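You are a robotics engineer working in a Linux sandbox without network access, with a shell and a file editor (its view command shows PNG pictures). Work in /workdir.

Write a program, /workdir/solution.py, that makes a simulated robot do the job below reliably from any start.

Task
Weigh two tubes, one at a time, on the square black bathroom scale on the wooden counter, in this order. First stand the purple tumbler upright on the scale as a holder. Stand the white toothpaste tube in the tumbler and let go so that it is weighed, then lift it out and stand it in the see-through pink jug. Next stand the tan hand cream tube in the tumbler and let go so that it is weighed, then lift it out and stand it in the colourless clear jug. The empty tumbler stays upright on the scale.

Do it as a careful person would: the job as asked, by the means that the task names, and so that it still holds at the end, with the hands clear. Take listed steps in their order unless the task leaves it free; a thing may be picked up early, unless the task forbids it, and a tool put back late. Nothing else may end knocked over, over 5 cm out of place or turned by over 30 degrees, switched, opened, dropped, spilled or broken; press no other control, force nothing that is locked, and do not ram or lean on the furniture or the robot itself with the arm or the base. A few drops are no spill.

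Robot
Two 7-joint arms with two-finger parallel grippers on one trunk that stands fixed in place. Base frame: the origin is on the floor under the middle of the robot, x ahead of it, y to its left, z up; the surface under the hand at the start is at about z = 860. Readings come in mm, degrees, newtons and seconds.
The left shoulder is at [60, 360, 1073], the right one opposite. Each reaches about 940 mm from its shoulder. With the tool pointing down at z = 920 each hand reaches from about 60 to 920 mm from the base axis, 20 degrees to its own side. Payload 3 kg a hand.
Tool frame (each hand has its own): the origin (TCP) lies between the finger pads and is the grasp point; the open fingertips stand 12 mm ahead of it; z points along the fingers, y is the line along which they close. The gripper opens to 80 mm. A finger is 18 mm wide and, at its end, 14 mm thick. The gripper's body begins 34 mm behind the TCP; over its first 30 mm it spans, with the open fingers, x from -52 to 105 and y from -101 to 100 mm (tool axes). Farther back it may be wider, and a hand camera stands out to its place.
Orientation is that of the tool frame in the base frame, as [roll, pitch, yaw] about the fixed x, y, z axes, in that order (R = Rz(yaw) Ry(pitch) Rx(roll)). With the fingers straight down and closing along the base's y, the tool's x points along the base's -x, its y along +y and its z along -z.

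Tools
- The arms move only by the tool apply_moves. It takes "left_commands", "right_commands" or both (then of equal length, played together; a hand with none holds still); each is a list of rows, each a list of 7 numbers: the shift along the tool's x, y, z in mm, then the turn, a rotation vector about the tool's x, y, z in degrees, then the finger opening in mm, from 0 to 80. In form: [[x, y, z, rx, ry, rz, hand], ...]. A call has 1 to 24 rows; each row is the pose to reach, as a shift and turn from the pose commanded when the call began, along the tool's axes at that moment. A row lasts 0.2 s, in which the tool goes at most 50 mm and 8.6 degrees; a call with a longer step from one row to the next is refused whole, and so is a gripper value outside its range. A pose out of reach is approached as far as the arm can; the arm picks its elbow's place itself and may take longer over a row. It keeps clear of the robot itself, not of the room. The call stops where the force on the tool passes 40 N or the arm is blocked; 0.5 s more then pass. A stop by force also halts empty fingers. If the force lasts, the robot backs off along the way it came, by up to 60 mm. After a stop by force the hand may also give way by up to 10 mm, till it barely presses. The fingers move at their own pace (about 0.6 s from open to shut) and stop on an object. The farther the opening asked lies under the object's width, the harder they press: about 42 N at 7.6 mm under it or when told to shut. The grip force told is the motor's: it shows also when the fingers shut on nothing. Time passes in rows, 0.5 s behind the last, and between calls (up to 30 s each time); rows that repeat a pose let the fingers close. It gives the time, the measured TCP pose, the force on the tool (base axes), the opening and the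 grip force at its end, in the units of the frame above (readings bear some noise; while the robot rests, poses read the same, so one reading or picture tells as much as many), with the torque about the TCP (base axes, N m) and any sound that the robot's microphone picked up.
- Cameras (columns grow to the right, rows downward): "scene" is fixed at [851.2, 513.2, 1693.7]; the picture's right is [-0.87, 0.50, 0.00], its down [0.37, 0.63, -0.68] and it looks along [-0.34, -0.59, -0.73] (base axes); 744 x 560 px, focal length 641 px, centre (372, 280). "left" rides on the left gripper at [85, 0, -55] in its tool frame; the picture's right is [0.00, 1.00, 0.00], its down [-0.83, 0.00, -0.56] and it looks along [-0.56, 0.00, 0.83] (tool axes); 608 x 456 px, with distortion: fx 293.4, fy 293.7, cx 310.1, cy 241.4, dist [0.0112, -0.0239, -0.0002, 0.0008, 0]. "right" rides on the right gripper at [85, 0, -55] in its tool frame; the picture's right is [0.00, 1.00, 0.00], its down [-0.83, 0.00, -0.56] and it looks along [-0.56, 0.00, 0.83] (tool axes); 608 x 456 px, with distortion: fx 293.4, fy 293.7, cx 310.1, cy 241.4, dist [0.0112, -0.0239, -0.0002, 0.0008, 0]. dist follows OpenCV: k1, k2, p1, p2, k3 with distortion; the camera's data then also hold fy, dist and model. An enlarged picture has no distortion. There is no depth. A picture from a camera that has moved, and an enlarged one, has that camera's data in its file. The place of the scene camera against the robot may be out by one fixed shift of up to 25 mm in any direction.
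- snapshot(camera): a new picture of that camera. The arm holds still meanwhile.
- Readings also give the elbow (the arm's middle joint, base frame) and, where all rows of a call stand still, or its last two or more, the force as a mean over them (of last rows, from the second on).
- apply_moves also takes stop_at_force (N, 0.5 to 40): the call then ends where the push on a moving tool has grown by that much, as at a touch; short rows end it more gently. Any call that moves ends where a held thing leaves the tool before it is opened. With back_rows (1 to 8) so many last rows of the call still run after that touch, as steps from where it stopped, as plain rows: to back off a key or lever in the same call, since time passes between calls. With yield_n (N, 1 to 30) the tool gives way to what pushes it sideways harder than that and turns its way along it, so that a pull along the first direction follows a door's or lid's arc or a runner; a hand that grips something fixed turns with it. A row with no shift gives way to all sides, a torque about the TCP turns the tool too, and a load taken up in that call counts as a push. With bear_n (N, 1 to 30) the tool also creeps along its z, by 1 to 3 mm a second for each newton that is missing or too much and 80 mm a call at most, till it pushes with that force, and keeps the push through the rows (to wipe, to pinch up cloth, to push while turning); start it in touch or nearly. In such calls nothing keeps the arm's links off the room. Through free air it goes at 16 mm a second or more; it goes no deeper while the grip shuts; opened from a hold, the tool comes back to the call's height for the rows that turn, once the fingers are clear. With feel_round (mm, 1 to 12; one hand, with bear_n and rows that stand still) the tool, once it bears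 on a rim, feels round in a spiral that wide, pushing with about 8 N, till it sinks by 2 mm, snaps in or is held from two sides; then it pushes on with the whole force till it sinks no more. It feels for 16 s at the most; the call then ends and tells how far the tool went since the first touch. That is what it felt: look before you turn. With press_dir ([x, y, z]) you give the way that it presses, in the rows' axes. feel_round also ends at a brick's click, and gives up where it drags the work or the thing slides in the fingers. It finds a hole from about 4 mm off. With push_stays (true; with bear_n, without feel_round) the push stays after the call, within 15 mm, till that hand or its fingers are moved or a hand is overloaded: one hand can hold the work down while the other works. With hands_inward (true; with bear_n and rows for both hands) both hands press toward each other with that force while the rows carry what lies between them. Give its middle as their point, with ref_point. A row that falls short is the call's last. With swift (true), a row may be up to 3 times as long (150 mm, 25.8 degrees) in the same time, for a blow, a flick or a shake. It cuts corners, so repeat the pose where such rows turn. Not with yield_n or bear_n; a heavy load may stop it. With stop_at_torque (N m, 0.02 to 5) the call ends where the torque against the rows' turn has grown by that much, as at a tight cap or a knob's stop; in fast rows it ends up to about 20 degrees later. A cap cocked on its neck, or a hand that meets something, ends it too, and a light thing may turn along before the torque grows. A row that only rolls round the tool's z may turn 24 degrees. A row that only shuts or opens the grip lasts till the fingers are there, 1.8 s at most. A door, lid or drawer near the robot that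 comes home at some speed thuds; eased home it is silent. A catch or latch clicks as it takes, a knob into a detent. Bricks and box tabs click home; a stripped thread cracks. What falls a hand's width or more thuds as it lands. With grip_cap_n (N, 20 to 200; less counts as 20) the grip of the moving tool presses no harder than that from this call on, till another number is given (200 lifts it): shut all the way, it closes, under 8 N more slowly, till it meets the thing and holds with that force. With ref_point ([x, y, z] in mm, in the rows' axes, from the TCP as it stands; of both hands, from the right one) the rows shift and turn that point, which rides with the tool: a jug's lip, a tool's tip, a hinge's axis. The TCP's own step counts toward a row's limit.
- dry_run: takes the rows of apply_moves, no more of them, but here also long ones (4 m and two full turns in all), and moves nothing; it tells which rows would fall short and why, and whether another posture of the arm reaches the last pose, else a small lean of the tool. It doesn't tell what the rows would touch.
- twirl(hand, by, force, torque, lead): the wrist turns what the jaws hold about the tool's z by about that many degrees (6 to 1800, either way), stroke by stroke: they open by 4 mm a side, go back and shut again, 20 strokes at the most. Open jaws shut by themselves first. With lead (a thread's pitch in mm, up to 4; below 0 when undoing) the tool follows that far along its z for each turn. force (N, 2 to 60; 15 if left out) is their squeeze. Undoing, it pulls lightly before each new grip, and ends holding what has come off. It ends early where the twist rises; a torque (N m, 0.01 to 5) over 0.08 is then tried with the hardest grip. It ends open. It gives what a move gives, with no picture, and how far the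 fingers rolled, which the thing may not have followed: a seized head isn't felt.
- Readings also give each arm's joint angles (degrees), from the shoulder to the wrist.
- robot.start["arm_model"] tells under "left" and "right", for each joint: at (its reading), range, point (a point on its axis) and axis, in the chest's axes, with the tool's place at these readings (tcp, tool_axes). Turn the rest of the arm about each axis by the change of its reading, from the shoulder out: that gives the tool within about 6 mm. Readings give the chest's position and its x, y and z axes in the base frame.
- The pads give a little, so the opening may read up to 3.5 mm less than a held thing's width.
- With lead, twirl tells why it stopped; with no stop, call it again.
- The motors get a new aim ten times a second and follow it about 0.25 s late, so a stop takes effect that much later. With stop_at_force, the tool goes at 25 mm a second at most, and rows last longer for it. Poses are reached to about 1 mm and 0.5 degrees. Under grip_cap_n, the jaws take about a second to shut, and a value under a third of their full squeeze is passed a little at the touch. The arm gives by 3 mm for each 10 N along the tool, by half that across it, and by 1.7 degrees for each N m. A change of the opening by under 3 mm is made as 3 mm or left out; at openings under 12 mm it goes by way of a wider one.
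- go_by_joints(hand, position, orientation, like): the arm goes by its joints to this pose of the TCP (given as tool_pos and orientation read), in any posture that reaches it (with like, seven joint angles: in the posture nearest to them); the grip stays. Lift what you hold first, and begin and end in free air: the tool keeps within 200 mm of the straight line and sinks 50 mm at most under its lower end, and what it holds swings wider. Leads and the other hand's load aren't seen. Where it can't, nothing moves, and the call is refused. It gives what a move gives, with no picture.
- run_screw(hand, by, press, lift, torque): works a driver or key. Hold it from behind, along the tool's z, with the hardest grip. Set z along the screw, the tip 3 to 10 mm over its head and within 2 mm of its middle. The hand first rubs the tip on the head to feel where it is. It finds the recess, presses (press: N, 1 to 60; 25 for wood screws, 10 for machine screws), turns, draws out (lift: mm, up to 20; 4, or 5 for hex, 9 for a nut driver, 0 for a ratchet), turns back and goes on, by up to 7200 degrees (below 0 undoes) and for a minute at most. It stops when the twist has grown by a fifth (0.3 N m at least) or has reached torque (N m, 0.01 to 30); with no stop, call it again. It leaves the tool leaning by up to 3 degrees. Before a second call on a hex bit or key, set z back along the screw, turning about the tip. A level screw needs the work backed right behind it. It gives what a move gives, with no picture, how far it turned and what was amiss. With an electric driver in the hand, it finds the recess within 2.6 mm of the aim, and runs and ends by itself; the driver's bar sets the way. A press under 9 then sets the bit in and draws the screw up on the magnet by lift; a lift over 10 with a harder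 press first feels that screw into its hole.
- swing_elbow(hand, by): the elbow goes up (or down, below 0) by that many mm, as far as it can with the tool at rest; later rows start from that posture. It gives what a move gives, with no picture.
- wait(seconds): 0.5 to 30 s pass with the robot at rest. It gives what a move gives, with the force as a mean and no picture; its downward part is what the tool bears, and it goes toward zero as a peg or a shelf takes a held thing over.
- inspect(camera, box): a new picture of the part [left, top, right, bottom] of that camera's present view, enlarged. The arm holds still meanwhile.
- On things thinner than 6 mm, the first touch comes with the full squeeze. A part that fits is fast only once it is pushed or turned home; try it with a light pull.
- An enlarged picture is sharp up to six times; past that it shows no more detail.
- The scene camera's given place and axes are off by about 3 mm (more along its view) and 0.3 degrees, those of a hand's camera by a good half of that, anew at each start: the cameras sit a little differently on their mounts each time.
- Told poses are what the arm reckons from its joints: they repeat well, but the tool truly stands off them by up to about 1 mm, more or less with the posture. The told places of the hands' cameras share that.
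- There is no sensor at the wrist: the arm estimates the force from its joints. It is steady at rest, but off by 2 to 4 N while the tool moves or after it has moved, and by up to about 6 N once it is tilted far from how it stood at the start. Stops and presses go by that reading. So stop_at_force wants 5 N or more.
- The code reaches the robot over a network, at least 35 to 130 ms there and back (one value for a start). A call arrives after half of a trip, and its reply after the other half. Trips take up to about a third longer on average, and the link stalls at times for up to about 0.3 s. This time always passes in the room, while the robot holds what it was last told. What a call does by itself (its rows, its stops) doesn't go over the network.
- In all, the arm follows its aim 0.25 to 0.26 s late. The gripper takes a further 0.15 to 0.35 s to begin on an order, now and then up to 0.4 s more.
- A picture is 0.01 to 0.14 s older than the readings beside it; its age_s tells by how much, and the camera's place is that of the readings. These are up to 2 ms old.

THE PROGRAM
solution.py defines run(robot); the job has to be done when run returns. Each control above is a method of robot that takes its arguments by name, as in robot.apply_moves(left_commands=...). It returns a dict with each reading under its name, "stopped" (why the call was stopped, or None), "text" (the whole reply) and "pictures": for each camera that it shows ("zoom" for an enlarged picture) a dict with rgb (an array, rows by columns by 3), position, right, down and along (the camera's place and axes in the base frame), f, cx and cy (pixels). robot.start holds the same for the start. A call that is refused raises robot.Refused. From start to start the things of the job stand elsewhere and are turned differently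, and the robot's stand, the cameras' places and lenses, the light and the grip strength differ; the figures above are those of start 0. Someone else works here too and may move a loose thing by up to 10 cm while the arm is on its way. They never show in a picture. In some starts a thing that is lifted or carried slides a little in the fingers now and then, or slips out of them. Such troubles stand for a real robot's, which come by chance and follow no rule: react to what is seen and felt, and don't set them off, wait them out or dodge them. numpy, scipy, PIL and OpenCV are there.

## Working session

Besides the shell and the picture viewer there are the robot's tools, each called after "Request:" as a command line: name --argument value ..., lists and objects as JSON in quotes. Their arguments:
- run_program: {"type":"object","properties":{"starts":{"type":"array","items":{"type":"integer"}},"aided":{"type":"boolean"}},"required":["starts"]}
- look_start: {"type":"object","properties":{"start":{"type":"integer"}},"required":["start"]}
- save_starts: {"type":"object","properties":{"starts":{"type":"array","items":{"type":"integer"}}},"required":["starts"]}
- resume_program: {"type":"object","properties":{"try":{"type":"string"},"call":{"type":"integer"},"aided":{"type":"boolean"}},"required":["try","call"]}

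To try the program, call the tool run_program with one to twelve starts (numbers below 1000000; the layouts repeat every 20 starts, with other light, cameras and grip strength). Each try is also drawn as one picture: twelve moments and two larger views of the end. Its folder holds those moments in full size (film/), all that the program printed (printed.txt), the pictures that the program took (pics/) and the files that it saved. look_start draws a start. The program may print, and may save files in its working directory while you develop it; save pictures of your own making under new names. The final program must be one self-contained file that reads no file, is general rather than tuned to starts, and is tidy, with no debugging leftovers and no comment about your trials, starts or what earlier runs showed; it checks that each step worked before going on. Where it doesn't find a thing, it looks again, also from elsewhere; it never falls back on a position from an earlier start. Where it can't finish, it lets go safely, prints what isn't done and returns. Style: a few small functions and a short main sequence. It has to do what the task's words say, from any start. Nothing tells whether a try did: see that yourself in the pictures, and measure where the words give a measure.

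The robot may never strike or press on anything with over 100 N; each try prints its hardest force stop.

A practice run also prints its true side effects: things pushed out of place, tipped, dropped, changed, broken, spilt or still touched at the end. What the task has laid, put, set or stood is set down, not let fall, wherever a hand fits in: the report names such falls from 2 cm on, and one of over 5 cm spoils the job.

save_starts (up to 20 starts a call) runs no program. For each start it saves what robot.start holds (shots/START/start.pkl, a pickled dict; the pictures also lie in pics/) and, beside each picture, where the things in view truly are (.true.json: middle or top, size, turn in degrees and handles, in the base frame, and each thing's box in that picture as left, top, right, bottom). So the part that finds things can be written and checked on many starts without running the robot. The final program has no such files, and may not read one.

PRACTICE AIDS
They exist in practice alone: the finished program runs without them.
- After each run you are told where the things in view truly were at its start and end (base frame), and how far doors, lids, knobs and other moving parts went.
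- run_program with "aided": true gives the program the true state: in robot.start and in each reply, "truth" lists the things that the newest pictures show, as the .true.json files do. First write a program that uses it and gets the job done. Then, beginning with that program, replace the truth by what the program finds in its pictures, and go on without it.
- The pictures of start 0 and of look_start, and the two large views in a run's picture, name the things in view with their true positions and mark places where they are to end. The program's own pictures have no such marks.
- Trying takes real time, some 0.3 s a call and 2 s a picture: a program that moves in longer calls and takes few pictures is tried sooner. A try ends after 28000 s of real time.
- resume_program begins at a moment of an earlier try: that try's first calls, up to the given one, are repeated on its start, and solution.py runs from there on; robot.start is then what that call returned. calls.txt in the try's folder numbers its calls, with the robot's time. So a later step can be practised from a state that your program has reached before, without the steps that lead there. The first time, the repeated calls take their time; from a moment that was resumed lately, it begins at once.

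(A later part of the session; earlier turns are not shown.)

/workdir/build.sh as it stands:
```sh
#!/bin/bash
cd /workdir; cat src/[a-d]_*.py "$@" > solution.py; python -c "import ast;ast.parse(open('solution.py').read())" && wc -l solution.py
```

```bash
cd /workdir && ./build.sh && wc -l solution.py && awk 'length>120' solution.py | wc -l && sed -n 1,330p solution.py
```

```text
984 solution.py
984 solution.py
0
"""Weigh two tubes in a tumbler on the bathroom scale and stand each in its jug.

Each step stands one thing in or on a holder. Things are found by matching their outlines and colours to the hand
cameras' pictures, and are looked at again before they are gripped, before they are lowered and after they are let
go. After a setback (a slip, a miss, a thing that has moved) the hands withdraw, look round afresh and try again.

Lengths are in mm and angles in degrees. Poses are 4 x 4 matrices in the base frame, or stacks of them.
"""
from contextlib import suppress

import cv2
import numpy as np
from numpy.linalg import inv, norm
from scipy.ndimage import maximum_filter1d
from scipy.spatial.transform import Rotation

COUNTER = 860.0
SCALE_HALF_SIDE, SCALE_HEIGHT = 150.0, 24.0
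VESSEL_FLOOR = 4.0
X, Y, Z = np.eye(3)
RANDOM = np.random.default_rng(0)

# Bounds on (brightness, red over blue, magenta), in logarithms against the wood.
COLOURS = {
    "black": ((-2.0, -0.65, 0.03), (-0.3, -0.33, 0.22)),
    "purple": ((-2.0, -0.9, 0.36), (0.8, -0.35, 1.2)),
    "pink": ((-0.6, -0.6, 0.23), (0.9, -0.1, 0.45)),
    "clear": ((-0.6, -0.65, 0.11), (0.9, -0.15, 0.24)),
    "white": ((-0.5, -0.65, 0.0), (1.2, -0.22, 0.17)),
    "teal": ((-2.0, -2.0, -2.0), (0.5, -0.35, -0.1)),
    "tan": ((-0.8, -0.3, -0.02), (0.7, 0.25, 0.12)),
    "brown": ((-2.0, 0.0, 0.0), (-0.45, 0.7, 0.25)),
}


class Setback(Exception):
    """A step did not work out."""


# ---------------------------------------------------------------- geometry

def grid(*ranges):
    return np.stack(np.meshgrid(*ranges, indexing="ij"), -1).reshape(-1, len(ranges)).astype(float)


def unit(vectors):
    return vectors / (norm(vectors, axis=-1, keepdims=True) + 1e-9)


def shift(offsets):
    poses = np.tile(np.eye(4), np.shape(offsets)[:-1] + (1, 1))
    poses[..., :3, 3] = offsets
    return poses


def lift(height):
    return shift(np.multiply.outer(height, Z))


def turn(axis, degrees=1):
    vectors = np.multiply.outer(degrees, axis)
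    poses = shift(0 * vectors)
    poses[..., :3, :3] = Rotation.from_rotvec(vectors, degrees=True).as_matrix()
    return poses


def chain(*stacks):
    """Every product of one pose from each stack."""
    poses = np.eye(4)[None]
    for stack in stacks:
        poses = (poses[:, None] @ stack.reshape(-1, 4, 4)).reshape(-1, 4, 4)
    return poses


def place(poses):
    return poses[..., :3, 3]


def carry(poses, points):
    return points @ poses[..., :3, :3].swapaxes(-1, -2) + poses[..., None, :3, 3]


def about(point, motions):
    return shift(point) @ motions @ shift(-point)


def tilt(pose):
    return np.degrees(np.arccos(np.clip(pose[2, 2], -1, 1)))


def heading(vectors):
    return np.degrees(np.arctan2(vectors[..., 1], vectors[..., 0]))


def apart(poses, other):
    """The distance and the angle between poses."""
    cosine = ((poses[..., :3, :3] * other[..., :3, :3]).sum((-1, -2)) - 1) / 2
    return norm(place(poses) - place(other), axis=-1), np.degrees(np.arccos(np.clip(cosine, -1, 1)))


def corners(boxes):
    """The corners of boxes, each given as (middle, half size)."""
    return boxes[:, :1] + boxes[:, 1:] * grid([-1, 1], [-1, 1], [-1, 1])


def clearance(poses, boxes, points):
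    """For each pose of the boxes, how far the nearest of the points lies outside them."""
    local = carry(np.float32(inv(poses)), np.float32(points)).transpose(2, 0, 1).copy()
    boxes = np.float32(boxes)[..., None, None]
    return np.min([(abs(local - middle) - half).max(0).min(1) for middle, half in boxes], 0)


# ---------------------------------------------------------------- seeing

# How far a fit may shift and turn a thing in one step.
FIXED, LEVEL, FREE = (0,) * 6, (1.5, 1.5, 0, 0, 0, 4), (1, 1, 1, 1.2, 1.2, 3)


class Thing:
    """A solid of elliptic sections (height, half width, half depth); a tube has a cap colour."""

    sure = 0.33  # the quality of a match that is beyond doubt

    def __init__(self, name, sections, colour, cap=None):
        self.name, self.colour, self.cap = name, colour, cap
        self.sections = np.array(sections, float)
        self.height, self.radius = self.sections[-1, :2]
        self.boxes = [(Z * z, (*self.size(z), self.height / 8)) for z in np.arange(1, 8, 2) * self.height / 8]
        self.pose = None
        self.skin, self.normals, _ = map(np.array, zip(*map(self.ring, np.linspace(0.03, 0.97, 16) * self.height)))
        ends = [(0, -Z), (self.height, Z)] + [(self.sections[1, 0], -Z)] * bool(cap)
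        self.rims = np.concatenate([[*self.ring(level), np.tile(side, (40, 1))] for level, side in ends], 1)[:, ::2]
        self.mouth = self.ring(self.height)[0]
        self.hull = self.solid = np.vstack([self.rims[0], self.mouth, *self.skin[1:-1:2, ::2]])

    def __str__(self):
        return self.name

    def size(self, level):
        """The half width and half depth at this height."""
        return np.array([np.interp(level, self.sections[:, 0], self.sections[:, k]) for k in (1, 2)])

    def level(self, thickness):
        """The height at which a tube's tapering body is so thick."""
        return np.interp(thickness / 2, self.sections[:1:-1, 2], self.sections[:1:-1, 0])

    def ring(self, level):
        """Points, outward normals and tangents round the section at this height."""
        angles = np.linspace(0, 2 * np.pi, 40, endpoint=False)
        circle = np.column_stack([np.cos(angles), np.sin(angles)])
        below, here, above = (np.column_stack([circle * self.size(z), [z] * 40]) for z in level + np.arange(-1, 2))
        tangents = unit(np.roll(here, -1, 0) - np.roll(here, 1, 0))
        return here, unit(np.cross(tangents, above - below)), tangents

    def outline(self, eyes):
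        """Outline points seen from each eye, their outward directions, and which of them exist."""
        facing = np.tensordot(eyes, self.normals, (1, 2)) > (self.skin * self.normals).sum(-1)
        flips = np.concatenate([facing & ~np.roll(facing, way, 2) for way in (1, -1)], 1)
        level, side = np.arange(flips.shape[1]) % len(self.skin), flips.argmax(2)
        rim, normals, tangents, ends = self.rims
        sight = eyes[:, None] - rim
        rim_shows = ((sight * normals).sum(-1) > 0) != ((sight * ends).sum(-1) > 0)
        outward = unit(np.cross(tangents, sight))
        outward *= np.sign((outward * (normals + ends)).sum(-1, keepdims=True))
        return (np.concatenate([self.skin[level, side], np.broadcast_to(rim, sight.shape)], 1),
                np.concatenate([self.normals[level, side], outward], 1),
                np.concatenate([flips.any(2), rim_shows], 1))

    def points(self):
        return carry(self.pose, self.solid)

    def middle(self):
        return place(self.pose @ lift(self.height / 2))

    def fallen(self):
        return tilt(self.pose) > 55

    def lying(self):
        """The pose in which it lies on its side, its middle over the origin."""
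        level, _, depth = self.sections[-1] - self.sections[-2]
        pose = turn(X, 90 - np.degrees(np.arctan2(depth, level))) @ shift(-Z * self.height / 2)
        return shift(-Z * carry(pose, self.hull)[:, 2].min()) @ pose


class Jug(Thing):
    """A see-through vessel with a handle along its x axis."""

    sure = 0.26

    def __init__(self, name, sections, colour):
        super().__init__(name, sections, colour)
        self.handle = Thing("handle", [(0, 8, 8), (75, 8, 8)], colour)
        self.handle.pose = shift([self.radius + 26, 0, 25]) @ turn(Y, 6)
        self.solid = np.vstack([self.hull, self.handle.points()[::4], grid([self.radius + 15], [-8, 8], [100])])

    def find_handle(self, views, things):
        for view in views:
            view.cover(things)
        poses = self.pose @ turn(Z, range(0, 360, 4))
        self.pose = poses[evidence(self.handle, poses @ self.handle.pose, views, 3)[0].argmax()]


class View:
    """One picture, undistorted and split into colour layers."""

    def __init__(self, picture, hands=(), wood=None):
        self.camera = np.eye(4)
        self.camera[:3, :3] = [picture[k] for k in ("right", "down", "along")]
        self.camera = self.camera @ shift(-np.array(picture["position"]))
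        self.focal = np.array([picture["f"], picture.get("fy", picture["f"])])
        self.centre = np.array([picture["cx"], picture["cy"]]) - 0.5
        lens = np.array([[self.focal[0], 0, self.centre[0]], [0, self.focal[1], self.centre[1]], Z])
        rgb = cv2.undistort(np.float32(picture["rgb"]), lens, np.array(picture.get("dist", [0.0] * 5)))
        mix = np.float32([[1 / 3, 1, 1], [1 / 3, 0, -2], [1 / 3, -1, 1]])
        colour = np.log(cv2.GaussianBlur(rgb, (0, 0), 0.7) + 14) @ mix
        if wood is None:
            wood = np.median(colour[(abs(colour - (5, 0.85, -0.15)) < (1, 0.35, 0.15)).all(-1)], 0)
        self.colour, self.wood, self.hands, self.layers = colour - wood, wood, hands, {}
        self.cover([])

    def layer(self, name, blur):
        """The weighted colours ("edges") or the likeness to a named colour, blurred."""
        if (name, blur) not in self.layers:
            if name == "edges":
                image = self.colour * np.float32([0.35, 1, 1])
            else:
                low, high = np.float32(COLOURS[name])
                beyond = np.maximum(np.maximum(low - self.colour, self.colour - high), 0)
                image = np.exp(-((beyond / np.float32([0.2, 0.06, 0.04])) ** 2).sum(-1))
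            self.layers[name, blur] = cv2.GaussianBlur(image, (0, 0), blur) if blur else image
        return self.layers[name, blur]

    def pixels(self, seen):
        return np.float32(seen[..., :2] / np.maximum(seen[..., 2:], 1) * self.focal + self.centre)

    def read(self, image, seen):
        return cv2.remap(image, self.pixels(seen), None, cv2.INTER_LINEAR)

    def shows(self, seen):
        return (seen[..., 2] > 20) & (self.read(self.depth, seen) > seen[..., 2])

    def shape(self, points):
        """The pixels within the outline of these points."""
        hull = cv2.convexHull(np.int32(self.pixels(carry(self.camera, points)).clip(-2e3, 2e3)))
        return cv2.fillConvexPoly(np.zeros(self.colour.shape[:2], np.uint8), hull, 1) > 0

    def cover(self, things):
        """Note what the hands and these things hide, and what is foreign in the tumbler's mouth."""
        self.depth = np.full(self.colour.shape[:2], 1e4, np.float32)
        self.foreign = np.zeros_like(self.depth)
        for points, thing in [(carry(t.pose, t.hull), t) for t in things] + [(part, None) for part in self.hands]:
            near, mask = carry(self.camera, points)[:, 2].min(), self.shape(points)
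            if thing and not thing.cap and (inv(self.camera @ thing.pose))[2, 3] > thing.height:
                mouth = self.shape(carry(thing.pose, thing.mouth * (0.9, 0.9, 1)))
                mask &= ~mouth
                if thing.colour == "purple":
                    self.foreign = mouth * (1.9 - 2 * self.layer("purple", 0))
            if near > 20:
                self.depth[mask & (self.depth > near)] = near


def match(thing, poses, view, reach):
    """For each pose, the evidence for it in a view, and the share of the outline that shows."""
    poses = np.float32(view.camera @ poses)
    eyes = -(place(poses)[:, None] @ poses[:, :3, :3])[:, 0]
    pixel = np.median(norm(eyes, axis=1)) / view.focal[0]
    reach = max(reach, 1.3 * pixel, pixel * view.focal[0] / 200)
    blur = int(min(0.5 * reach / pixel, 6))
    points, outward, exists = thing.outline(eyes)
    inside, outside = (carry(poses, np.float32(points + way * reach * outward)) for way in (-1, 1))
    edges = view.layer("edges", blur)
    contrast = norm(view.read(edges, inside) - view.read(edges, outside), axis=-1)
    own = np.max([view.read(view.layer(c, blur), inside) for c in (thing.colour, thing.cap) if c], 0)
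    shown = exists & view.shows(inside) & view.shows(outside)
    count = exists.sum(1) + 1
    evidence = (shown * (contrast / (contrast + 0.1) * (0.3 + 0.7 * own) - 0.3)).sum(1) / count
    for colour, levels in ((thing.colour, slice(3, None, 2)), (thing.cap, slice(0, 2))):
        if colour:
            points, normals = (v[levels, ::4].reshape(-1, 3) for v in (thing.skin, thing.normals))
            seen = carry(poses, np.float32(points))
            weight = np.maximum((unit(eyes[:, None] - points) * normals).sum(-1) - 0.15, 0) * view.shows(seen)
            likeness = view.read(view.layer(colour, blur), seen) + 2 * view.read(view.foreign, seen)
            evidence += 0.25 * (weight * (likeness - 0.6)).sum(1) / (weight.sum(1) + 0.03 * len(points))
    return evidence, shown.sum(1) / count


def evidence(thing, poses, views, reach):
    """The matches summed over the views, of which the nearer ones count for more."""
    weights = np.array([norm(carry(view.camera, place(poses)).mean(0)) for view in views]) ** -0.5
    batches = np.array_split(poses, len(poses) // 2000 + 1)
    matches = np.concatenate([[match(thing, batch, view, reach) for view in views] for batch in batches], -1)
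    return np.tensordot(weights / weights.mean(), matches, 1)


def refine(thing, pose, views, freedom):
    """Improve a pose by ever smaller shifts and turns, tipping it only for a clear gain."""
    axis, spread = pose[:3, 2], np.multiply(freedom, [1] * 5 + [bool(thing.cap) or tilt(pose) > 30])
    for reach in np.geomspace(4, 1, 2 * np.count_nonzero(freedom)):
        steps = RANDOM.normal(size=(150, 6)) * spread * reach * np.linspace(0, 1, 150)[:, None]
        middle = place(pose @ shift(Z * thing.height / 2))
        poses = shift(steps[:, :3]) @ about(middle, turn(steps[:, 3:])) @ pose
        tipped = np.degrees(norm(poses[:, :3, 2] - axis, axis=1))
        pose = poses[(evidence(thing, poses, views, reach)[0] - 0.015 * tipped).argmax()]
    return pose


def search(thing, guesses, views, freedom, tries):
    """The best pose near any of the guesses, and its quality: near 0 for a chance match."""
    scores, found = evidence(thing, guesses, views, 5)[0], []
    while len(found) < tries and np.isfinite(scores.max()):
        best = guesses[scores.argmax()]
        distance, angle = apart(guesses, best)
        scores[(distance < 20) & (angle < 40)] = -np.inf
        found.append(refine(thing, best, views, freedom))
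    total, shown = evidence(thing, np.array(found), views, 1.5)
    moved = 0 if thing.pose is None else apart(np.array(found), thing.pose)[0].clip(0, 60)
    best = (total - moved / 1000).argmax()
    return found[best], total[best] / max(shown[best], 0.3 * len(views))


def find_scale(views):
    """The pose of the square that is black inside its edges and not outside, or None."""
    edges = carry(turn(Z, [0, 90, 180, 270]), grid([SCALE_HALF_SIDE], np.linspace(-120, 120, 9), [0]))
    squares = chain(shift(grid(range(450, 850, 8), range(-550, 550, 8), [COUNTER + SCALE_HEIGHT])),
                    turn(Z, range(-45, 45, 5)))
    scores = np.zeros(len(squares))
    for view in views:
        for part in np.array_split(np.arange(len(squares)), 10):
            inside, outside = (carry(view.camera @ squares[part], edges.reshape(-1, 3) * k) for k in (0.94, 1.08))
            black = view.layer("black", 2)
```

```bash
cd /workdir && sed -n 330,660p solution.py
```

```text
            black = view.layer("black", 2)
            gain = view.read(black, inside) - view.read(black, outside)
            scores[part] += (gain * view.shows(inside) * view.shows(outside)).mean(1)
    return squares[scores.argmax()] if scores.max() > 0.7 else None


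# ---------------------------------------------------------------- moving

DOWN = turn(Y, 180)
LEFT_SHOULDER = np.array([60, 360, 1073])
GENTLE_GRIP = 20  # newtons: the tubes are soft
HIGH = COUNTER + 240  # over everything that is handled
# Posts of the left hand (x, y, z, yaw, lean); those of the right hand mirror them.
PARKED = (430, 500, 1230, -70, 18)
LOOKOUTS = ((430, 140, 1170, 0, 10), (610, 60, 1220, 0, -15), (600, 340, 1200, -30, -10))


def hand_boxes(opening):
    """Boxes (middle, half size) round the fingers, the gripper, its camera and the wrist."""
    side = opening / 2
    return np.array([[(0, side + 7, 0), (9, 7, 12)], [(0, -side - 7, 0), (9, 7, 12)],
                     [(0, side + 13, -24), (11, 13, 12)], [(0, -side - 13, -24), (11, 13, 12)],
                     [(0, 0, -47), (17, 101, 13)], [(0, 0, -85), (30, 101, 26)], [(-41, 0, -71), (11, 17, 22)],
                     [(93, 0, -71), (17, 20, 18)], [(55, 0, -92), (28, 12, 12)], [(0, 0, -190), (60, 60, 80)]])


def by_faces(thing, grip):
    """Whether this grip (the tool's pose in the thing's frame) is on the faces of a tube's flat end."""
    return bool(thing.cap and abs(grip[1, 1]) > 0.7)


def opening_for(thing, grip):
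    return 36 if by_faces(thing, grip) else 80


class Arm:
    """One arm with its gripper and camera."""

    def __init__(self, robot, side):
        self.robot, self.side = robot, side
        self.sign = 1 if side == "left" else -1
        self.shoulder = LEFT_SHOULDER * (1, self.sign, 1)
        self.opening, self.held, self.grip, self.rest = 80, None, None, None
        self.note(robot.start)
        self.lens, self.wood = View(robot.start["pictures"][side], wood=0), None
        self.mount = self.lens.camera @ self.pose

    def note(self, reply):
        position, orientation, joints, self.gap = (
            reply[f"{self.side}_{name}"] for name in ("tool_pos", "orientation", "joint angles", "opening"))
        self.posture = {"position": position, "orientation": orientation, "like": joints}
        self.pose = shift(position) @ turn(Rotation.from_euler("xyz", orientation, degrees=True).as_rotvec(True))

    def angles(self, poses):
        """Yaw, pitch and roll from fingers down, and how far the yaw is from the wrist's middle."""
        angles = Rotation.from_matrix((poses @ DOWN)[..., :3, :3]).as_euler("ZYX", degrees=True)
        middle = heading(place(poses) - self.shoulder) - 45 * self.sign
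        twist = (angles[..., 0] - middle + 180) % 360 - 180
        angles[..., 0] = middle + twist
        return angles, abs(twist)

    def strain(self, poses):
        """A cost that grows toward the ends of the arm's reach and of the wrist's turn."""
        along = poses[:, :3, 2]
        back = self.shoulder - place(poses) + 210 * along
        across = unit(back - along * (back * along).sum(1, keepdims=True))
        slack = np.minimum(702 - norm(back - 88 * across, axis=1), 2 * (160 - self.angles(poses)[1]))
        return np.where(slack > 0, np.maximum(80 - slack, 0) ** 2 / 200, np.inf)

    def path(self, goals, step, degrees):
        """Poses from here through the goals, the wrist turning within its range."""
        stops = [np.append(place(pose), self.angles(pose)[0]) for pose in (self.pose, *goals)]
        rows = []
        for start, end in zip(stops, stops[1:]):
            count = int(max(norm((end - start)[:3]) / step, abs(end - start)[3:].sum() / degrees)) + 1
            rows.extend(np.linspace(start, end, count + 1)[1:])
        rows = np.array(rows)
        return shift(rows[:, :3]) @ turn(Rotation.from_euler("ZYX", rows[:, 3:], degrees=True).as_rotvec(True)) @ DOWN

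    def commands(self, poses):
        steps = inv(self.pose) @ poses
        turns = Rotation.from_matrix(steps[:, :3, :3]).as_rotvec(degrees=True)
        rows = np.column_stack([place(steps), turns, [self.opening] * len(steps)])
        return {self.side + "_commands": rows.tolist()}

    def reaches(self, *goals):
        try:
            return "short" not in self.robot.dry_run(**self.commands(self.path(goals, 400, 60)))["text"]
        except self.robot.Refused:
            return False

    def send(self, poses, **options):
        """Play one call's rows; tell whether they ran to their end."""
        gap, reply = self.gap, self.robot.apply_moves(**self.commands(poses), **options)
        self.note(reply)
        if self.held:
            self.mind_load(gap, "left the tool" in (reply["stopped"] or ""))
        return not reply["stopped"]

    def mind_load(self, former_gap, gone):
        """Tell by the fingers' gap whether the load is still held, and how far a tube has slid."""
        thing = self.held
        if gone or self.gap < 1.5:
            self.held = thing.pose = None
            raise Setback(f"the {thing} slipped from the fingers")
        if by_faces(thing, self.grip):
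            self.grip = lift(thing.level(self.gap) - thing.level(former_gap)) @ self.grip
        thing.pose = self.pose @ inv(self.grip)

    def feel(self, *goals, step=30, **options):
        """Go through the goals; tell whether the way was free."""
        poses = self.path(goals, step, 6)
        for part in np.array_split(poses, (len(poses) + 23) // 24):
            if not self.send(part, **options):
                return False
            if np.any(np.array(apart(self.pose, part[-1])) > (12, 3)):
                raise Setback(f"the {self.side} arm cannot reach that far")
        return True

    def move(self, *goals, **options):
        if not self.feel(*goals, **options):
            raise Setback(f"the {self.side} hand met something")

    def jaws(self, opening):
        self.opening = opening
        self.send(np.array([self.pose] * 2), grip_cap_n=GENTLE_GRIP)

    def take(self, thing, grip):
        """Shut the fingers and see by their gap that they hold the thing."""
        self.jaws(0)
        width = 2 * thing.size(grip[2, 3])[int(by_faces(thing, grip))]
        if not max(0.5 * width, 1.5) < self.gap < width + 14:
            self.jaws(opening_for(thing, grip))
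            raise Setback(f"the fingers missed the {thing}")
        self.held, self.grip, thing.pose = thing, grip, self.pose @ inv(grip)

    def lower(self, goal):
        """Go down till the held thing bears; tell whether that was at about the goal's height."""
        if self.feel(lift(14) @ goal, step=6, stop_at_force=8):
            self.feel(lift(-18) @ goal, step=1.5, stop_at_force=5)
        return self.pose[2, 3] - goal[2, 3] < 18

    def let_go(self):
        thing, self.held = self.held, None
        self.jaws(opening_for(thing, self.grip))
        self.move(lift(thing.points()[:, 2].max() + 60 - self.pose[2, 3]) @ self.pose, step=15)

    def parts(self):
        return [carry(self.pose, box) for box in corners(hand_boxes(self.gap))]

    def look(self, hands, target=None):
        """A view from the hand's camera, enlarged round the target if that is far off and in sight."""
        if target is not None:
            seen = carry(self.mount @ inv(self.pose), target[None])[0]
            middle, size = self.lens.pixels(seen), np.array(self.lens.depth.shape[::-1])
            if seen[2] > 300 and np.all((middle > 0) & (middle < size)):
                half = size * 100 / seen[2]
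                box = np.int32([*np.maximum(middle - half, 0), *np.minimum(middle + half, size)])
                reply = self.robot.inspect(camera=self.side, box=box.tolist())
                return View(reply["pictures"]["zoom"], hands, self.wood)
        view = View(self.robot.snapshot(camera=self.side)["pictures"][self.side], hands, self.wood)
        self.wood = view.wood
        return view

    def go_to(self, post):
        """Go to a post, high over everything."""
        x, y, z, yaw, lean = post
        goal = shift([x, y * self.sign, z]) @ turn(Z, yaw * self.sign) @ turn(Y, 180 - lean)
        if self.pose[2, 3] < HIGH:
            with suppress(Setback):
                self.move(lift(HIGH + 10 - self.pose[2, 3]) @ self.pose, step=40)
        if apart(self.pose, goal)[0] > 5:
            self.move(goal, step=40)

    def park(self):
        """Go out of the way, and unwind the joints into the posture that they first had there."""
        with suppress(Setback):
            self.go_to(PARKED)
        self.rest = self.rest or self.posture
        if self.pose[2, 3] > HIGH and abs(np.subtract(self.posture["like"], self.rest["like"])).max() > 30:
            with suppress(self.robot.Refused):
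                self.note(self.robot.go_by_joints(hand=self.side, **self.rest))
        self.go_to(PARKED)


# ---------------------------------------------------------------- the scene

LIKELY = 0.18  # the quality of a match that is worth acting on
# Holders other than vessels. A thing goes to the last two only to be gripped anew.
SCALE, BENCH, ASIDE = "scale", "counter, upright", "counter, lying"


class Scene:
    """What is known of the scale and of the things on the counter."""

    def __init__(self, tumbler, jugs, tubes):
        self.tumbler, self.jugs, self.things, self.scale = tumbler, jugs, [tumbler, *jugs, *tubes], None

    def others(self, thing):
        return [other for other in self.things if other is not thing and other.pose is not None]

    def obstacles(self, thing):
        return np.vstack([other.points() for other in self.others(thing)])

    def space(self, thing, poses):
        """For each pose of the thing, how far it is from the others."""
        return clearance(poses, thing.boxes, self.obstacles(thing))

    def ground(self, points):
        """The height of the counter or the scale under these points."""
        local = carry(inv(self.scale), points)
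        return COUNTER + SCALE_HEIGHT * (abs(local[..., :2]).max(-1) < SCALE_HALF_SIDE + 5)

    def stands(self, thing, holder):
        if holder is SCALE:
            off = abs(place(inv(self.scale) @ thing.pose))
            return off.max() < SCALE_HALF_SIDE - thing.radius and off[2] < 18 and tilt(thing.pose) < 10
        off = place(inv(holder.pose) @ thing.pose)
        return norm(off[:2]) < holder.radius - 8 and abs(off[2]) < 25 and tilt(thing.pose) < 45

    def in_tumbler(self, thing):
        """Whether the thing is a tube with its cap in the tumbler, be that upright or fallen."""
        if not thing.cap or thing.pose is None or self.tumbler.pose is None:
            return False
        off = place(inv(self.tumbler.pose) @ thing.pose)
        return norm(off[:2]) < 35 and -10 < off[2] < 50

    def ready(self, thing, holder):
        """Whether the tumbler is as it must be for taking the thing to the holder."""
        if holder is self.tumbler:
            return self.stands(holder, SCALE)
        return not (self.in_tumbler(thing) and self.tumbler.fallen())

    def guesses(self, thing):
        """Families of poses in which the thing may rest: upright, in the tumbler, leaning in a jug, lying."""
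        spots = grid(range(400, 900, 9), range(-560, 480, 9), [0])
        spots[:, 2] = self.ground(spots)
        for other in self.others(thing) if thing.cap else ():
            spots = spots[norm((spots - other.middle())[:, :2], axis=1) > other.radius + 8]
        spins = turn(Z, range(0, 180, 30) if thing.cap else 0)
        jugs = np.array([jug.pose for jug in self.jugs if thing.cap and jug.pose is not None])
        floors = chain(jugs, shift(grid(range(-27, 28, 9), range(-27, 28, 9), [VESSEL_FLOOR])))
        yield chain(np.concatenate([shift(spots), floors]), spins), LEVEL
        if thing.cap and self.tumbler.pose is not None:
            yield chain(self.tumbler.pose, lift(VESSEL_FLOOR), turn(Z, range(0, 180, 5))), FIXED
        if len(jugs):
            slants = [shift([-lean * 0.7, 0, 5 + lean * 0.25]) @ turn(Y, lean) for lean in range(7, 45, 7)]
            yield chain(jugs, turn(Z, range(0, 360, 15)), np.array(slants), spins), FREE
        if thing not in self.jugs:
            yield chain(shift(spots), turn(Z, range(0, 360, 15)), thing.lying()), FREE

    def fit(self, thing, guesses, views, freedom, least=LIKELY, tries=3):
        """Adopt the best pose near the guesses if its match has the least quality; tell the quality, else 0."""
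        for view in views:
            view.cover(self.others(thing))
        pose, quality = search(thing, guesses, views, freedom, tries)
        if quality < least:
            return 0
        thing.pose = pose
        return quality

    def find(self, thing, views):
        """Search the whole counter for the thing; tell the quality of the best match."""
        best = 0
        for guesses, freedom in self.guesses(thing):
            best = self.fit(thing, guesses, views, freedom, max(best + 0.04, LIKELY), tries=6) or best
            if best > thing.sure:
                break
        return best

    def track(self, thing, views, span=24):
        """Find the thing again near where it was; tell the quality of the match."""
        if self.in_tumbler(thing):
            before = self.tumbler.pose
            if not self.track(self.tumbler, views):
                return 0
            if apart(before, self.tumbler.pose)[0] > 8:
                thing.pose = shift(place(self.tumbler.pose - before)) @ thing.pose
            return self.fit(thing, thing.pose[None], views, FIXED, LIKELY / 2)
        steps = range(-span, span + 1, 6)
        spins = about(place(thing.pose), turn(Z, range(-90, 90, 30) if thing.cap and tilt(thing.pose) < 30 else 0))
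        return self.fit(thing, chain(shift(grid(steps, steps, [0])), spins, thing.pose), views, LEVEL)

    def follow(self, arm, views):
        """See how the held thing sits in the fingers, where it may slide and swing; tell the quality of the match."""
        thing = arm.held
        slips = chain(shift(grid(range(-12, 13, 6), [0], range(0, 31, 6))), turn(Y, range(-30, 31, 5)))
        quality = self.fit(thing, thing.pose[None], views, FREE)
        slipped = self.fit(thing, arm.pose @ slips @ inv(arm.grip), views, FREE, max(1.5 * quality, thing.sure))
        arm.grip = inv(thing.pose) @ arm.pose
        return slipped or quality


# ---------------------------------------------------------------- planning

# A grasp is the tool's pose in the base frame, a grip its pose in the frame of the thing that it holds.


def awkwardness(scene, arm, tools, opening, obstacles):
    """A cost for coming down to each of these tool poses; infinite where that cannot be done."""
    boxes = np.vstack([hand_boxes(opening), [[(0, 0, 0), (9, opening / 2, 12)]]])
    cost = arm.strain(tools) + arm.strain(lift(130) @ tools)
    points = carry(tools, corners(boxes[2:-1]).reshape(-1, 3))
    # Tall appliances stand behind the free part of the counter, and low ones at its left end.
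    ahead, left, _ = (points - place(scene.scale)).T
    clutter = np.maximum(300 * (ahead > SCALE_HALF_SIDE + 50), 50 * (left > 680)).T
    cost[(points[..., 2] < scene.ground(points) + 4 + clutter).any(1)] = np.inf
    for other in obstacles:
        viable = np.isfinite(cost)
        room = np.min([clearance(lift(up) @ tools[viable], boxes, other.points()) for up in (0, 30, 60)], 0)
        cost[viable] += np.where(room > 0, np.maximum(30 - room, 0) ** 2 / 20, np.inf)
    return cost


def top_grasps(thing, depths, spins):
    """Grasps of a standing thing by its top, their grips and their costs; the camera sees least from overhead."""
    depth, spin, lean = grid(depths, spins, range(-32, 25, 8)).T
    grips = lift(thing.height - depth) @ turn(Z, spin) @ turn(Y, 180 + lean)
    return thing.pose @ grips, grips, lean ** 2 / 240 + lean.clip(0) / 3


def side_grasps(scene, thing):
    """The same for a fallen thing, which the fingers square and centre as they shut."""
    shares, offsets = ([0.14, 0.27, 0.4, 0.55, 0.7], [-14, 0, 14]) if thing.cap else (np.linspace(0.14, 0.85, 6), [0])
    share, skew, lean, side, off = grid(shares, range(-30, 31, 15), range(-44, 45, 11), [0, 180], offsets).T
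    middles = place(thing.pose @ lift(share * thing.height))
    square = shift(middles) @ turn(Z, heading(thing.pose[:3, 2])) @ turn(Y, 180 + lean) @ turn(Z, side)
    tools = about(middles, turn(Z, skew)) @ square @ shift(np.outer(off, Y))
    tips = carry(tools, corners(hand_boxes(80)[:2]).reshape(-1, 3))
    up = np.maximum(scene.ground(tips) + 2 - tips[..., 2], 2).max(1)
    width, depth = thing.size(share * thing.height)
```

```bash
cd /workdir && sed -n 660,984p solution.py
```

```text
    width, depth = thing.size(share * thing.height)
    shallow = (tips[..., 2].min(1) + up - middles[:, 2]) / depth
    spare = np.minimum(share, 1 - share) * thing.height - width * np.tan(np.radians(abs(skew)))
    pushes = scene.space(thing, tools @ inv(square) @ thing.pose) < min(scene.space(thing, thing.pose[None])[0] - 2, 6)
    costs = abs(skew) + abs(off) + 40 * abs(share - 0.4) + 60 * shallow.clip(0)
    costs[(shallow > 0.6) | (spare < 10) | pushes] = np.inf
    return lift(up) @ tools, inv(thing.pose) @ lift(up) @ square, costs


def grasps(scene, thing, holder):
    """The sets of grasps that suit the thing and the holder."""
    if thing.fallen():
        tools, grips, costs = side_grasps(scene, thing)
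        upright = np.where(grips[:, 2, 2] < -0.25, 15 * grips[:, 2, 2], np.inf)
        yield tools, grips, costs + (30 * abs(grips[:, 2, 2]) if holder is ASIDE else upright)
    elif thing.cap:
        above_rim = thing.height - scene.tumbler.height - 15
        yield top_grasps(thing, [np.clip(above_rim, 6, 14)], [0, 180])
        if holder is BENCH:
            tools, grips, costs = top_grasps(thing, [-3, 6, 14], [90, 270])
            yield tools, grips, costs + 30
    else:
        yield top_grasps(thing, [11], range(0, 360, 15))


def spots(scene, holder):
    """Where a thing's foot may be set down at the holder; on the scale, where both arms reach it."""
    if holder is SCALE:
        way = (LEFT_SHOULDER - place(scene.scale)) * (1, 1, 0)
        return place(scene.scale)[None] + unit(way) * np.clip(norm(way) - 790, 0, 118)
    if holder in (BENCH, ASIDE):
        return place(scene.scale) + grid(range(-70, 60, 40), range(220, 600, 40), [-SCALE_HEIGHT])
    return place(holder.pose)[None] + Z * VESSEL_FLOOR


def rests(scene, arms, thing, holder):
    """Poses in which to set the thing down at the holder, and their costs, the next grasp included."""
    feet = spots(scene, holder)
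    if holder is ASIDE:
        rest = shift(-np.append(thing.middle()[:2], thing.points()[:, 2].min())) @ thing.pose
    else:
        rest = turn(Z, heading(thing.pose[:3, 0]))
    poses = chain(shift(feet), turn(Z, range(0, 360, 10 if len(feet) == 1 else 30)), rest)
    distance, angle = apart(poses, thing.pose)
    costs = distance / 50 + angle / 15
    if holder is scene.tumbler:
        costs += 60 * (poses[:, :3, 1] @ unit(feet[0] - LEFT_SHOULDER)) ** 2
    if holder in (BENCH, ASIDE):
        room = scene.space(thing, poses)
        free = (room > 15) & (scene.ground(carry(poses, thing.hull)).max(1) == COUNTER)
        poses, costs = poses[free], (costs + np.maximum(110 - room, 0) ** 2 / 100)[free]
    if holder is ASIDE:
        _, grips, order = next(grasps(scene, thing, BENCH))
        ahead = [awkwardness(scene, arm, poses @ grip, 80, scene.others(thing))
                 for arm in arms for grip in grips[order.argsort()[:4]]]
        costs += 20 * poses[:, 0, 2] + np.min(ahead, 0).clip(0, 150)
    return poses, costs


def placings(scene, arm, thing, grip, holder, poses, costs):
    """Costs and tool poses that set the thing, held in this grip, down in one of these poses: the best first."""
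    tools, obstacles = poses @ grip, [other for other in scene.others(thing) if other is not holder]
    costs = costs + awkwardness(scene, arm, tools, opening_for(thing, grip), obstacles)
    return [(costs[i], tools[i]) for i in costs.argsort() if np.isfinite(costs[i])]


def options(scene, arms, thing, holder, whim):
    """Ways (cost, arm, grasp, grip, goal) to take the thing to the holder, the best first but for the whim."""
    ways, ends = [], rests(scene, arms, thing, holder)
    for tools, grips, own in grasps(scene, thing, holder):
        opening = opening_for(thing, grips[0])
        own[clearance(tools, hand_boxes(opening), thing.points()) < 0] = np.inf
        own += RANDOM.uniform(0, whim, len(own))
        for arm in arms:
            costs = own + awkwardness(scene, arm, tools, opening, scene.others(thing))
            ways += [(costs[i] + cost, arm, tools[i], grips[i], goal)
                     for i in costs.argsort()[:40] if np.isfinite(costs[i])
                     for cost, goal in placings(scene, arm, thing, grips[i], holder, *ends)[:3]]
    return sorted(ways, key=lambda way: way[0])


def leeway(scene, arm, way):
    """For each pose of a way, how far the hand and its load stay from other things and the ground."""
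    room = clearance(way, hand_boxes(arm.gap), scene.obstacles(arm.held))
    if not arm.held:
        return room
    loads = way @ inv(arm.grip)
    hull = carry(loads, arm.held.hull)
    return np.min([room, scene.space(arm.held, loads), (hull[..., 2] - scene.ground(hull)).min(1)], 0)


def risk(scene, load, way):
    """A cost for the length of a way and for carrying the load near other things or the counter's edge."""
    track = place(way)[:, :2]
    cost = norm(np.diff(track, axis=0), axis=1).sum()
    cost += np.maximum(scene.scale[0, 3] - 70 - track[:, 0], 0).sum()
    for other in scene.others(load):
        room = norm(track - other.pose[:2, 3], axis=1) - other.radius
        cost += np.maximum(70 - room, 0).sum() * (room[[0, -1]].min() > 0)
    return cost


def route(scene, arm, goal):
    """Poses that lead up, over and down to the goal; a load goes round other things and no higher than it must."""
    way = np.array([arm.pose, *arm.path([goal], 20 if arm.held else 35, 5.5)])
    if arm.held:
        bow = np.outer(np.sin(np.linspace(0, np.pi, len(way))), unit(np.cross(place(goal - arm.pose), Z)))
        way = min((shift(bow * size) @ way for size in range(-100, 101, 20)), key=lambda w: risk(scene, arm.held, w))
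        way[1:-1, 2, 3] = way[:, 2, 3].min()
    margin = 25 if arm.held else 15
    rise = np.max([(leeway(scene, arm, lift(up) @ way) < margin) * (up + 10) for up in range(0, 220, 10)], 0)
    levels = maximum_filter1d(way[:, 2, 3] + rise, 3)
    way[:, 2, 3] = np.minimum(np.maximum.accumulate(levels), np.maximum.accumulate(levels[::-1])[::-1])
    return way


# ---------------------------------------------------------------- the job

ATTEMPTS, WEIGHING_SECONDS = 15, 3


class Job:
    """The steps that move the things, each checked before the next."""

    def __init__(self, robot, scene):
        self.robot, self.scene, self.arms = robot, scene, [Arm(robot, "left"), Arm(robot, "right")]
        self.troubles, self.setbacks = (Setback, robot.Refused), 0
        self.lost = True  # whether the scene must be surveyed before the next move
        self.placed = None  # the thing that was last set down, until a hand grips again

    def look(self, target):
        """A view of this point from each hand."""
        hands = [part for arm in self.arms for part in arm.parts()]
        return [arm.look(hands, target) for arm in self.arms]

    def lookouts(self):
        """Views of the counter from ever more posts; after many setbacks, from several posts at the least."""
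        views = []
        for arm in self.arms:
            arm.park()
            arm.jaws(80)
        for count, lookout in enumerate(LOOKOUTS, 1):
            for arm in self.arms:
                for post in (lookout, PARKED):
                    arm.go_to(post)
                    views.append(arm.look(arm.parts()))
            if count >= min(self.setbacks - 1, len(LOOKOUTS)):
                yield views

    def survey(self, *wanted):
        """Find the scale and the things, looking on while any is in doubt; tell which are beyond doubt."""
        scene = self.scene
        needed = [thing for thing in scene.things if thing in wanted or thing.pose is None]
        found = dict.fromkeys(sorted(scene.things, key=lambda thing: bool(thing.cap) and thing not in needed), 0)
        for views in self.lookouts():
            if scene.scale is None:
                scene.scale = find_scale(views)
            if scene.scale is not None:
                found.update({thing: scene.find(thing, views) for thing in found if found[thing] <= thing.sure})
            if all(found[thing] > thing.sure for thing in found):
                break
        for jug in filter(found.get, scene.jugs):
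            jug.find_handle(views, scene.others(None))
        unseen = [SCALE] if scene.scale is None else [thing.name for thing in needed if not found[thing]]
        if unseen:
            raise Setback("I cannot see the " + " or the ".join(unseen))
        self.lost = False
        return [thing for thing in found if found[thing] > thing.sure]

    def plan(self, thing, holder):
        """The arm, its pose on the thing and its grip by which to take the thing to the holder, or None."""
        for _, arm, tool, grip, goal in options(self.scene, self.arms, thing, holder, 8 * self.setbacks)[:40]:
            self.arms[arm is self.arms[0]].park()
            if arm.reaches(lift(130) @ tool, tool, lift(130) @ goal, goal):
                return arm, inv(thing.pose) @ tool, grip
        return None

    def travel(self, arm, goal):
        if norm((goal - arm.pose)[:2, 3]) < 20 and apart(arm.pose, goal)[1] < 10:
            arm.move(goal, step=15)
        else:
            arm.move(*route(self.scene, arm, goal), goal, step=25 if arm.held else 40)

    def pick(self, thing, arm, approach, grip):
        """Come down on the thing, looking at it on the way, and grip it."""
        arm.jaws(opening_for(thing, grip))
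        for height in (60, 26, 26, 26):
            tool, up = thing.pose @ approach, Z if thing.fallen() else thing.pose[:3, 2]
            self.travel(arm, shift(up * (((thing.points() - place(tool)) @ up).max() + height)) @ tool)
            seen = self.scene.track(thing, self.look(thing.middle()))
            distance, angle = apart(tool, thing.pose @ approach)
            if not seen or distance > 20 or angle > 25:
                raise Setback(f"the {thing} is not where it was")
            if height < 60 and distance < 4:
                break
        self.placed = None
        arm.move(thing.pose @ approach, step=6, stop_at_force=8)
        arm.take(thing, grip)

    def aim(self, arm, holder):
        """The tool pose that stands the held thing at the holder."""
        ends = rests(self.scene, self.arms, arm.held, holder)
        for _, goal in placings(self.scene, arm, arm.held, arm.grip, holder, *ends)[:40]:
            if arm.reaches(lift(130) @ goal, goal):
                return goal
        raise Setback(f"there is no room to set the {arm.held} down")

    def put(self, arm, holder):
        """Carry the held thing over the holder, aim by sight, lower it until it bears and let go."""
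        thing, vessel = arm.held, isinstance(holder, Thing)
        rise = lift(30 + (holder.height if vessel else 0))
        goal = self.aim(arm, holder)
        for _ in range(6):
            self.travel(arm, rise @ goal)
            views = self.look(place(thing.pose))
            if not self.scene.follow(arm, views) and vessel:
                raise Setback(f"I cannot see how the {thing} sits in the fingers")
            if vessel and not (self.scene.track(holder, views, span=108) and self.scene.ready(thing, holder)):
                raise Setback(f"the {holder} is not where it was")
            goal = self.aim(arm, holder)
            if norm((goal @ inv(arm.grip) - thing.pose)[:2, 3]) < 6:
                arm.move(rise @ goal)
                if arm.lower(goal):
                    self.placed, thing.pose = thing, goal @ inv(arm.grip)
                    arm.let_go()
                    return
        raise Setback(f"the {thing} would not go down")

    def transfer(self, thing, holder):
        """Take the thing to the holder and see that it stays there; tell whether there was a way to."""
        plan = self.plan(thing, holder)
        if plan:
            self.pick(thing, *plan)
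            self.put(plan[0], holder)
            seen = self.scene.track(thing, self.look(thing.middle()))
            if not seen or holder not in (BENCH, ASIDE) and not self.scene.stands(thing, holder):
                raise Setback(f"the {thing} did not stay where it was put")
        return bool(plan)

    def advance(self, thing, holder):
        """Take the thing to the holder, or else prepare a better grip; tell whether it is at the holder."""
        if not (thing.cap and thing.fallen()) and self.transfer(thing, holder):
            return True
        moves = [(thing, BENCH)]
        if thing.fallen():
            moves.append((thing, ASIDE))
            for other in self.scene.others(thing):
                loose = other.cap and not any(self.scene.stands(other, jug) for jug in self.scene.jugs)
                if loose and norm(other.middle() - thing.middle()) < 170:
                    moves.append((other, BENCH))
        if not any(self.transfer(*move) for move in moves):
            raise Setback(f"there is no way to grip the {thing}")
        return False

    def restore_tumbler(self, tube):
        """Stand the tumbler on the scale again; a tube that lies in it comes along and is looked for afterwards."""
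        if self.scene.tumbler.fallen() and self.scene.in_tumbler(tube):
            tube.pose = None
        self.lost = True
        self.advance(self.scene.tumbler, SCALE)

    def withdraw(self):
        """Set down what is held, on a free part of the counter if that can be done, and park both hands."""
        for arm in sorted(self.arms, key=lambda arm: not arm.held):
            with suppress(*self.troubles):
                if arm.held:
                    self.put(arm, BENCH if arm.grip[2, 2] < -0.2 else ASIDE)
            with suppress(*self.troubles):
                if arm.held:
                    arm.feel(lift(COUNTER - arm.pose[2, 3]) @ arm.pose, step=3, stop_at_force=5)
                    arm.let_go()
            arm.jaws(max(arm.opening, 36))
            arm.park()

    def stand(self, thing, holder):
        """Stand the thing in or on the holder, surveying after each setback; one that fell there is set down anew."""
        self.setbacks, sure = 0, []
        for _ in range(ATTEMPTS):
            try:
                if self.lost:
                    self.withdraw()
                    sure = self.survey(thing, holder, self.scene.tumbler)
                may_stay = thing is self.placed or thing in sure and self.setbacks > 3
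                if not self.scene.ready(thing, holder):
                    self.restore_tumbler(thing)
                elif may_stay and self.scene.stands(thing, holder) or self.advance(thing, holder):
                    return
            except self.troubles as setback:
                print(f"Looking again: {setback}.")
                self.setbacks, self.lost = self.setbacks + 1, True
        raise Setback(f"I cannot get the {thing} to the {holder}")

    def work_off(self, steps):
        """Do the steps (thing, holder) in their order, striking each off the list once it is done."""
        while steps:
            self.stand(*steps[0])
            _, holder = steps.pop(0)
            if holder is self.scene.tumbler:
                self.robot.wait(seconds=WEIGHING_SECONDS)


def run(robot):
    tumbler = Thing("tumbler", [(0, 23, 23), (8, 26, 26), (104, 30, 30)], "purple")
    toothpaste = Thing("toothpaste", [(0, 17.5, 17.5), (18, 17.5, 17.5), (20, 18.5, 18.5), (150, 27, 0.7)],
                       "white", cap="teal")
    cream = Thing("hand cream", [(0, 17, 17), (18, 17, 17), (20, 19, 19), (125, 27, 0.7)], "tan", cap="brown")
    pink = Jug("pink jug", [(0, 47, 47), (114, 63.5, 63.5)], "pink")
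    clear = Jug("clear jug", [(0, 39, 39), (113, 53.5, 53.5)], "clear")
    scene = Scene(tumbler, (pink, clear), (toothpaste, cream))
    job = Job(robot, scene)

    steps = [(tumbler, SCALE), (toothpaste, tumbler), (toothpaste, pink), (cream, tumbler), (cream, clear)]
    ends = dict(steps)
    try:
        job.work_off(steps)
        job.survey(tumbler)
        steps += [end for end in ends.items() if not scene.stands(*end)]
        job.work_off(steps)
        print("Done.")
    except job.troubles as setback:
        print(f"Giving up: {setback}.")
        for thing, holder in steps:
            print(f"Not done: standing the {thing} in or on the {holder}.")
    with suppress(*job.troubles):
        job.withdraw()
```

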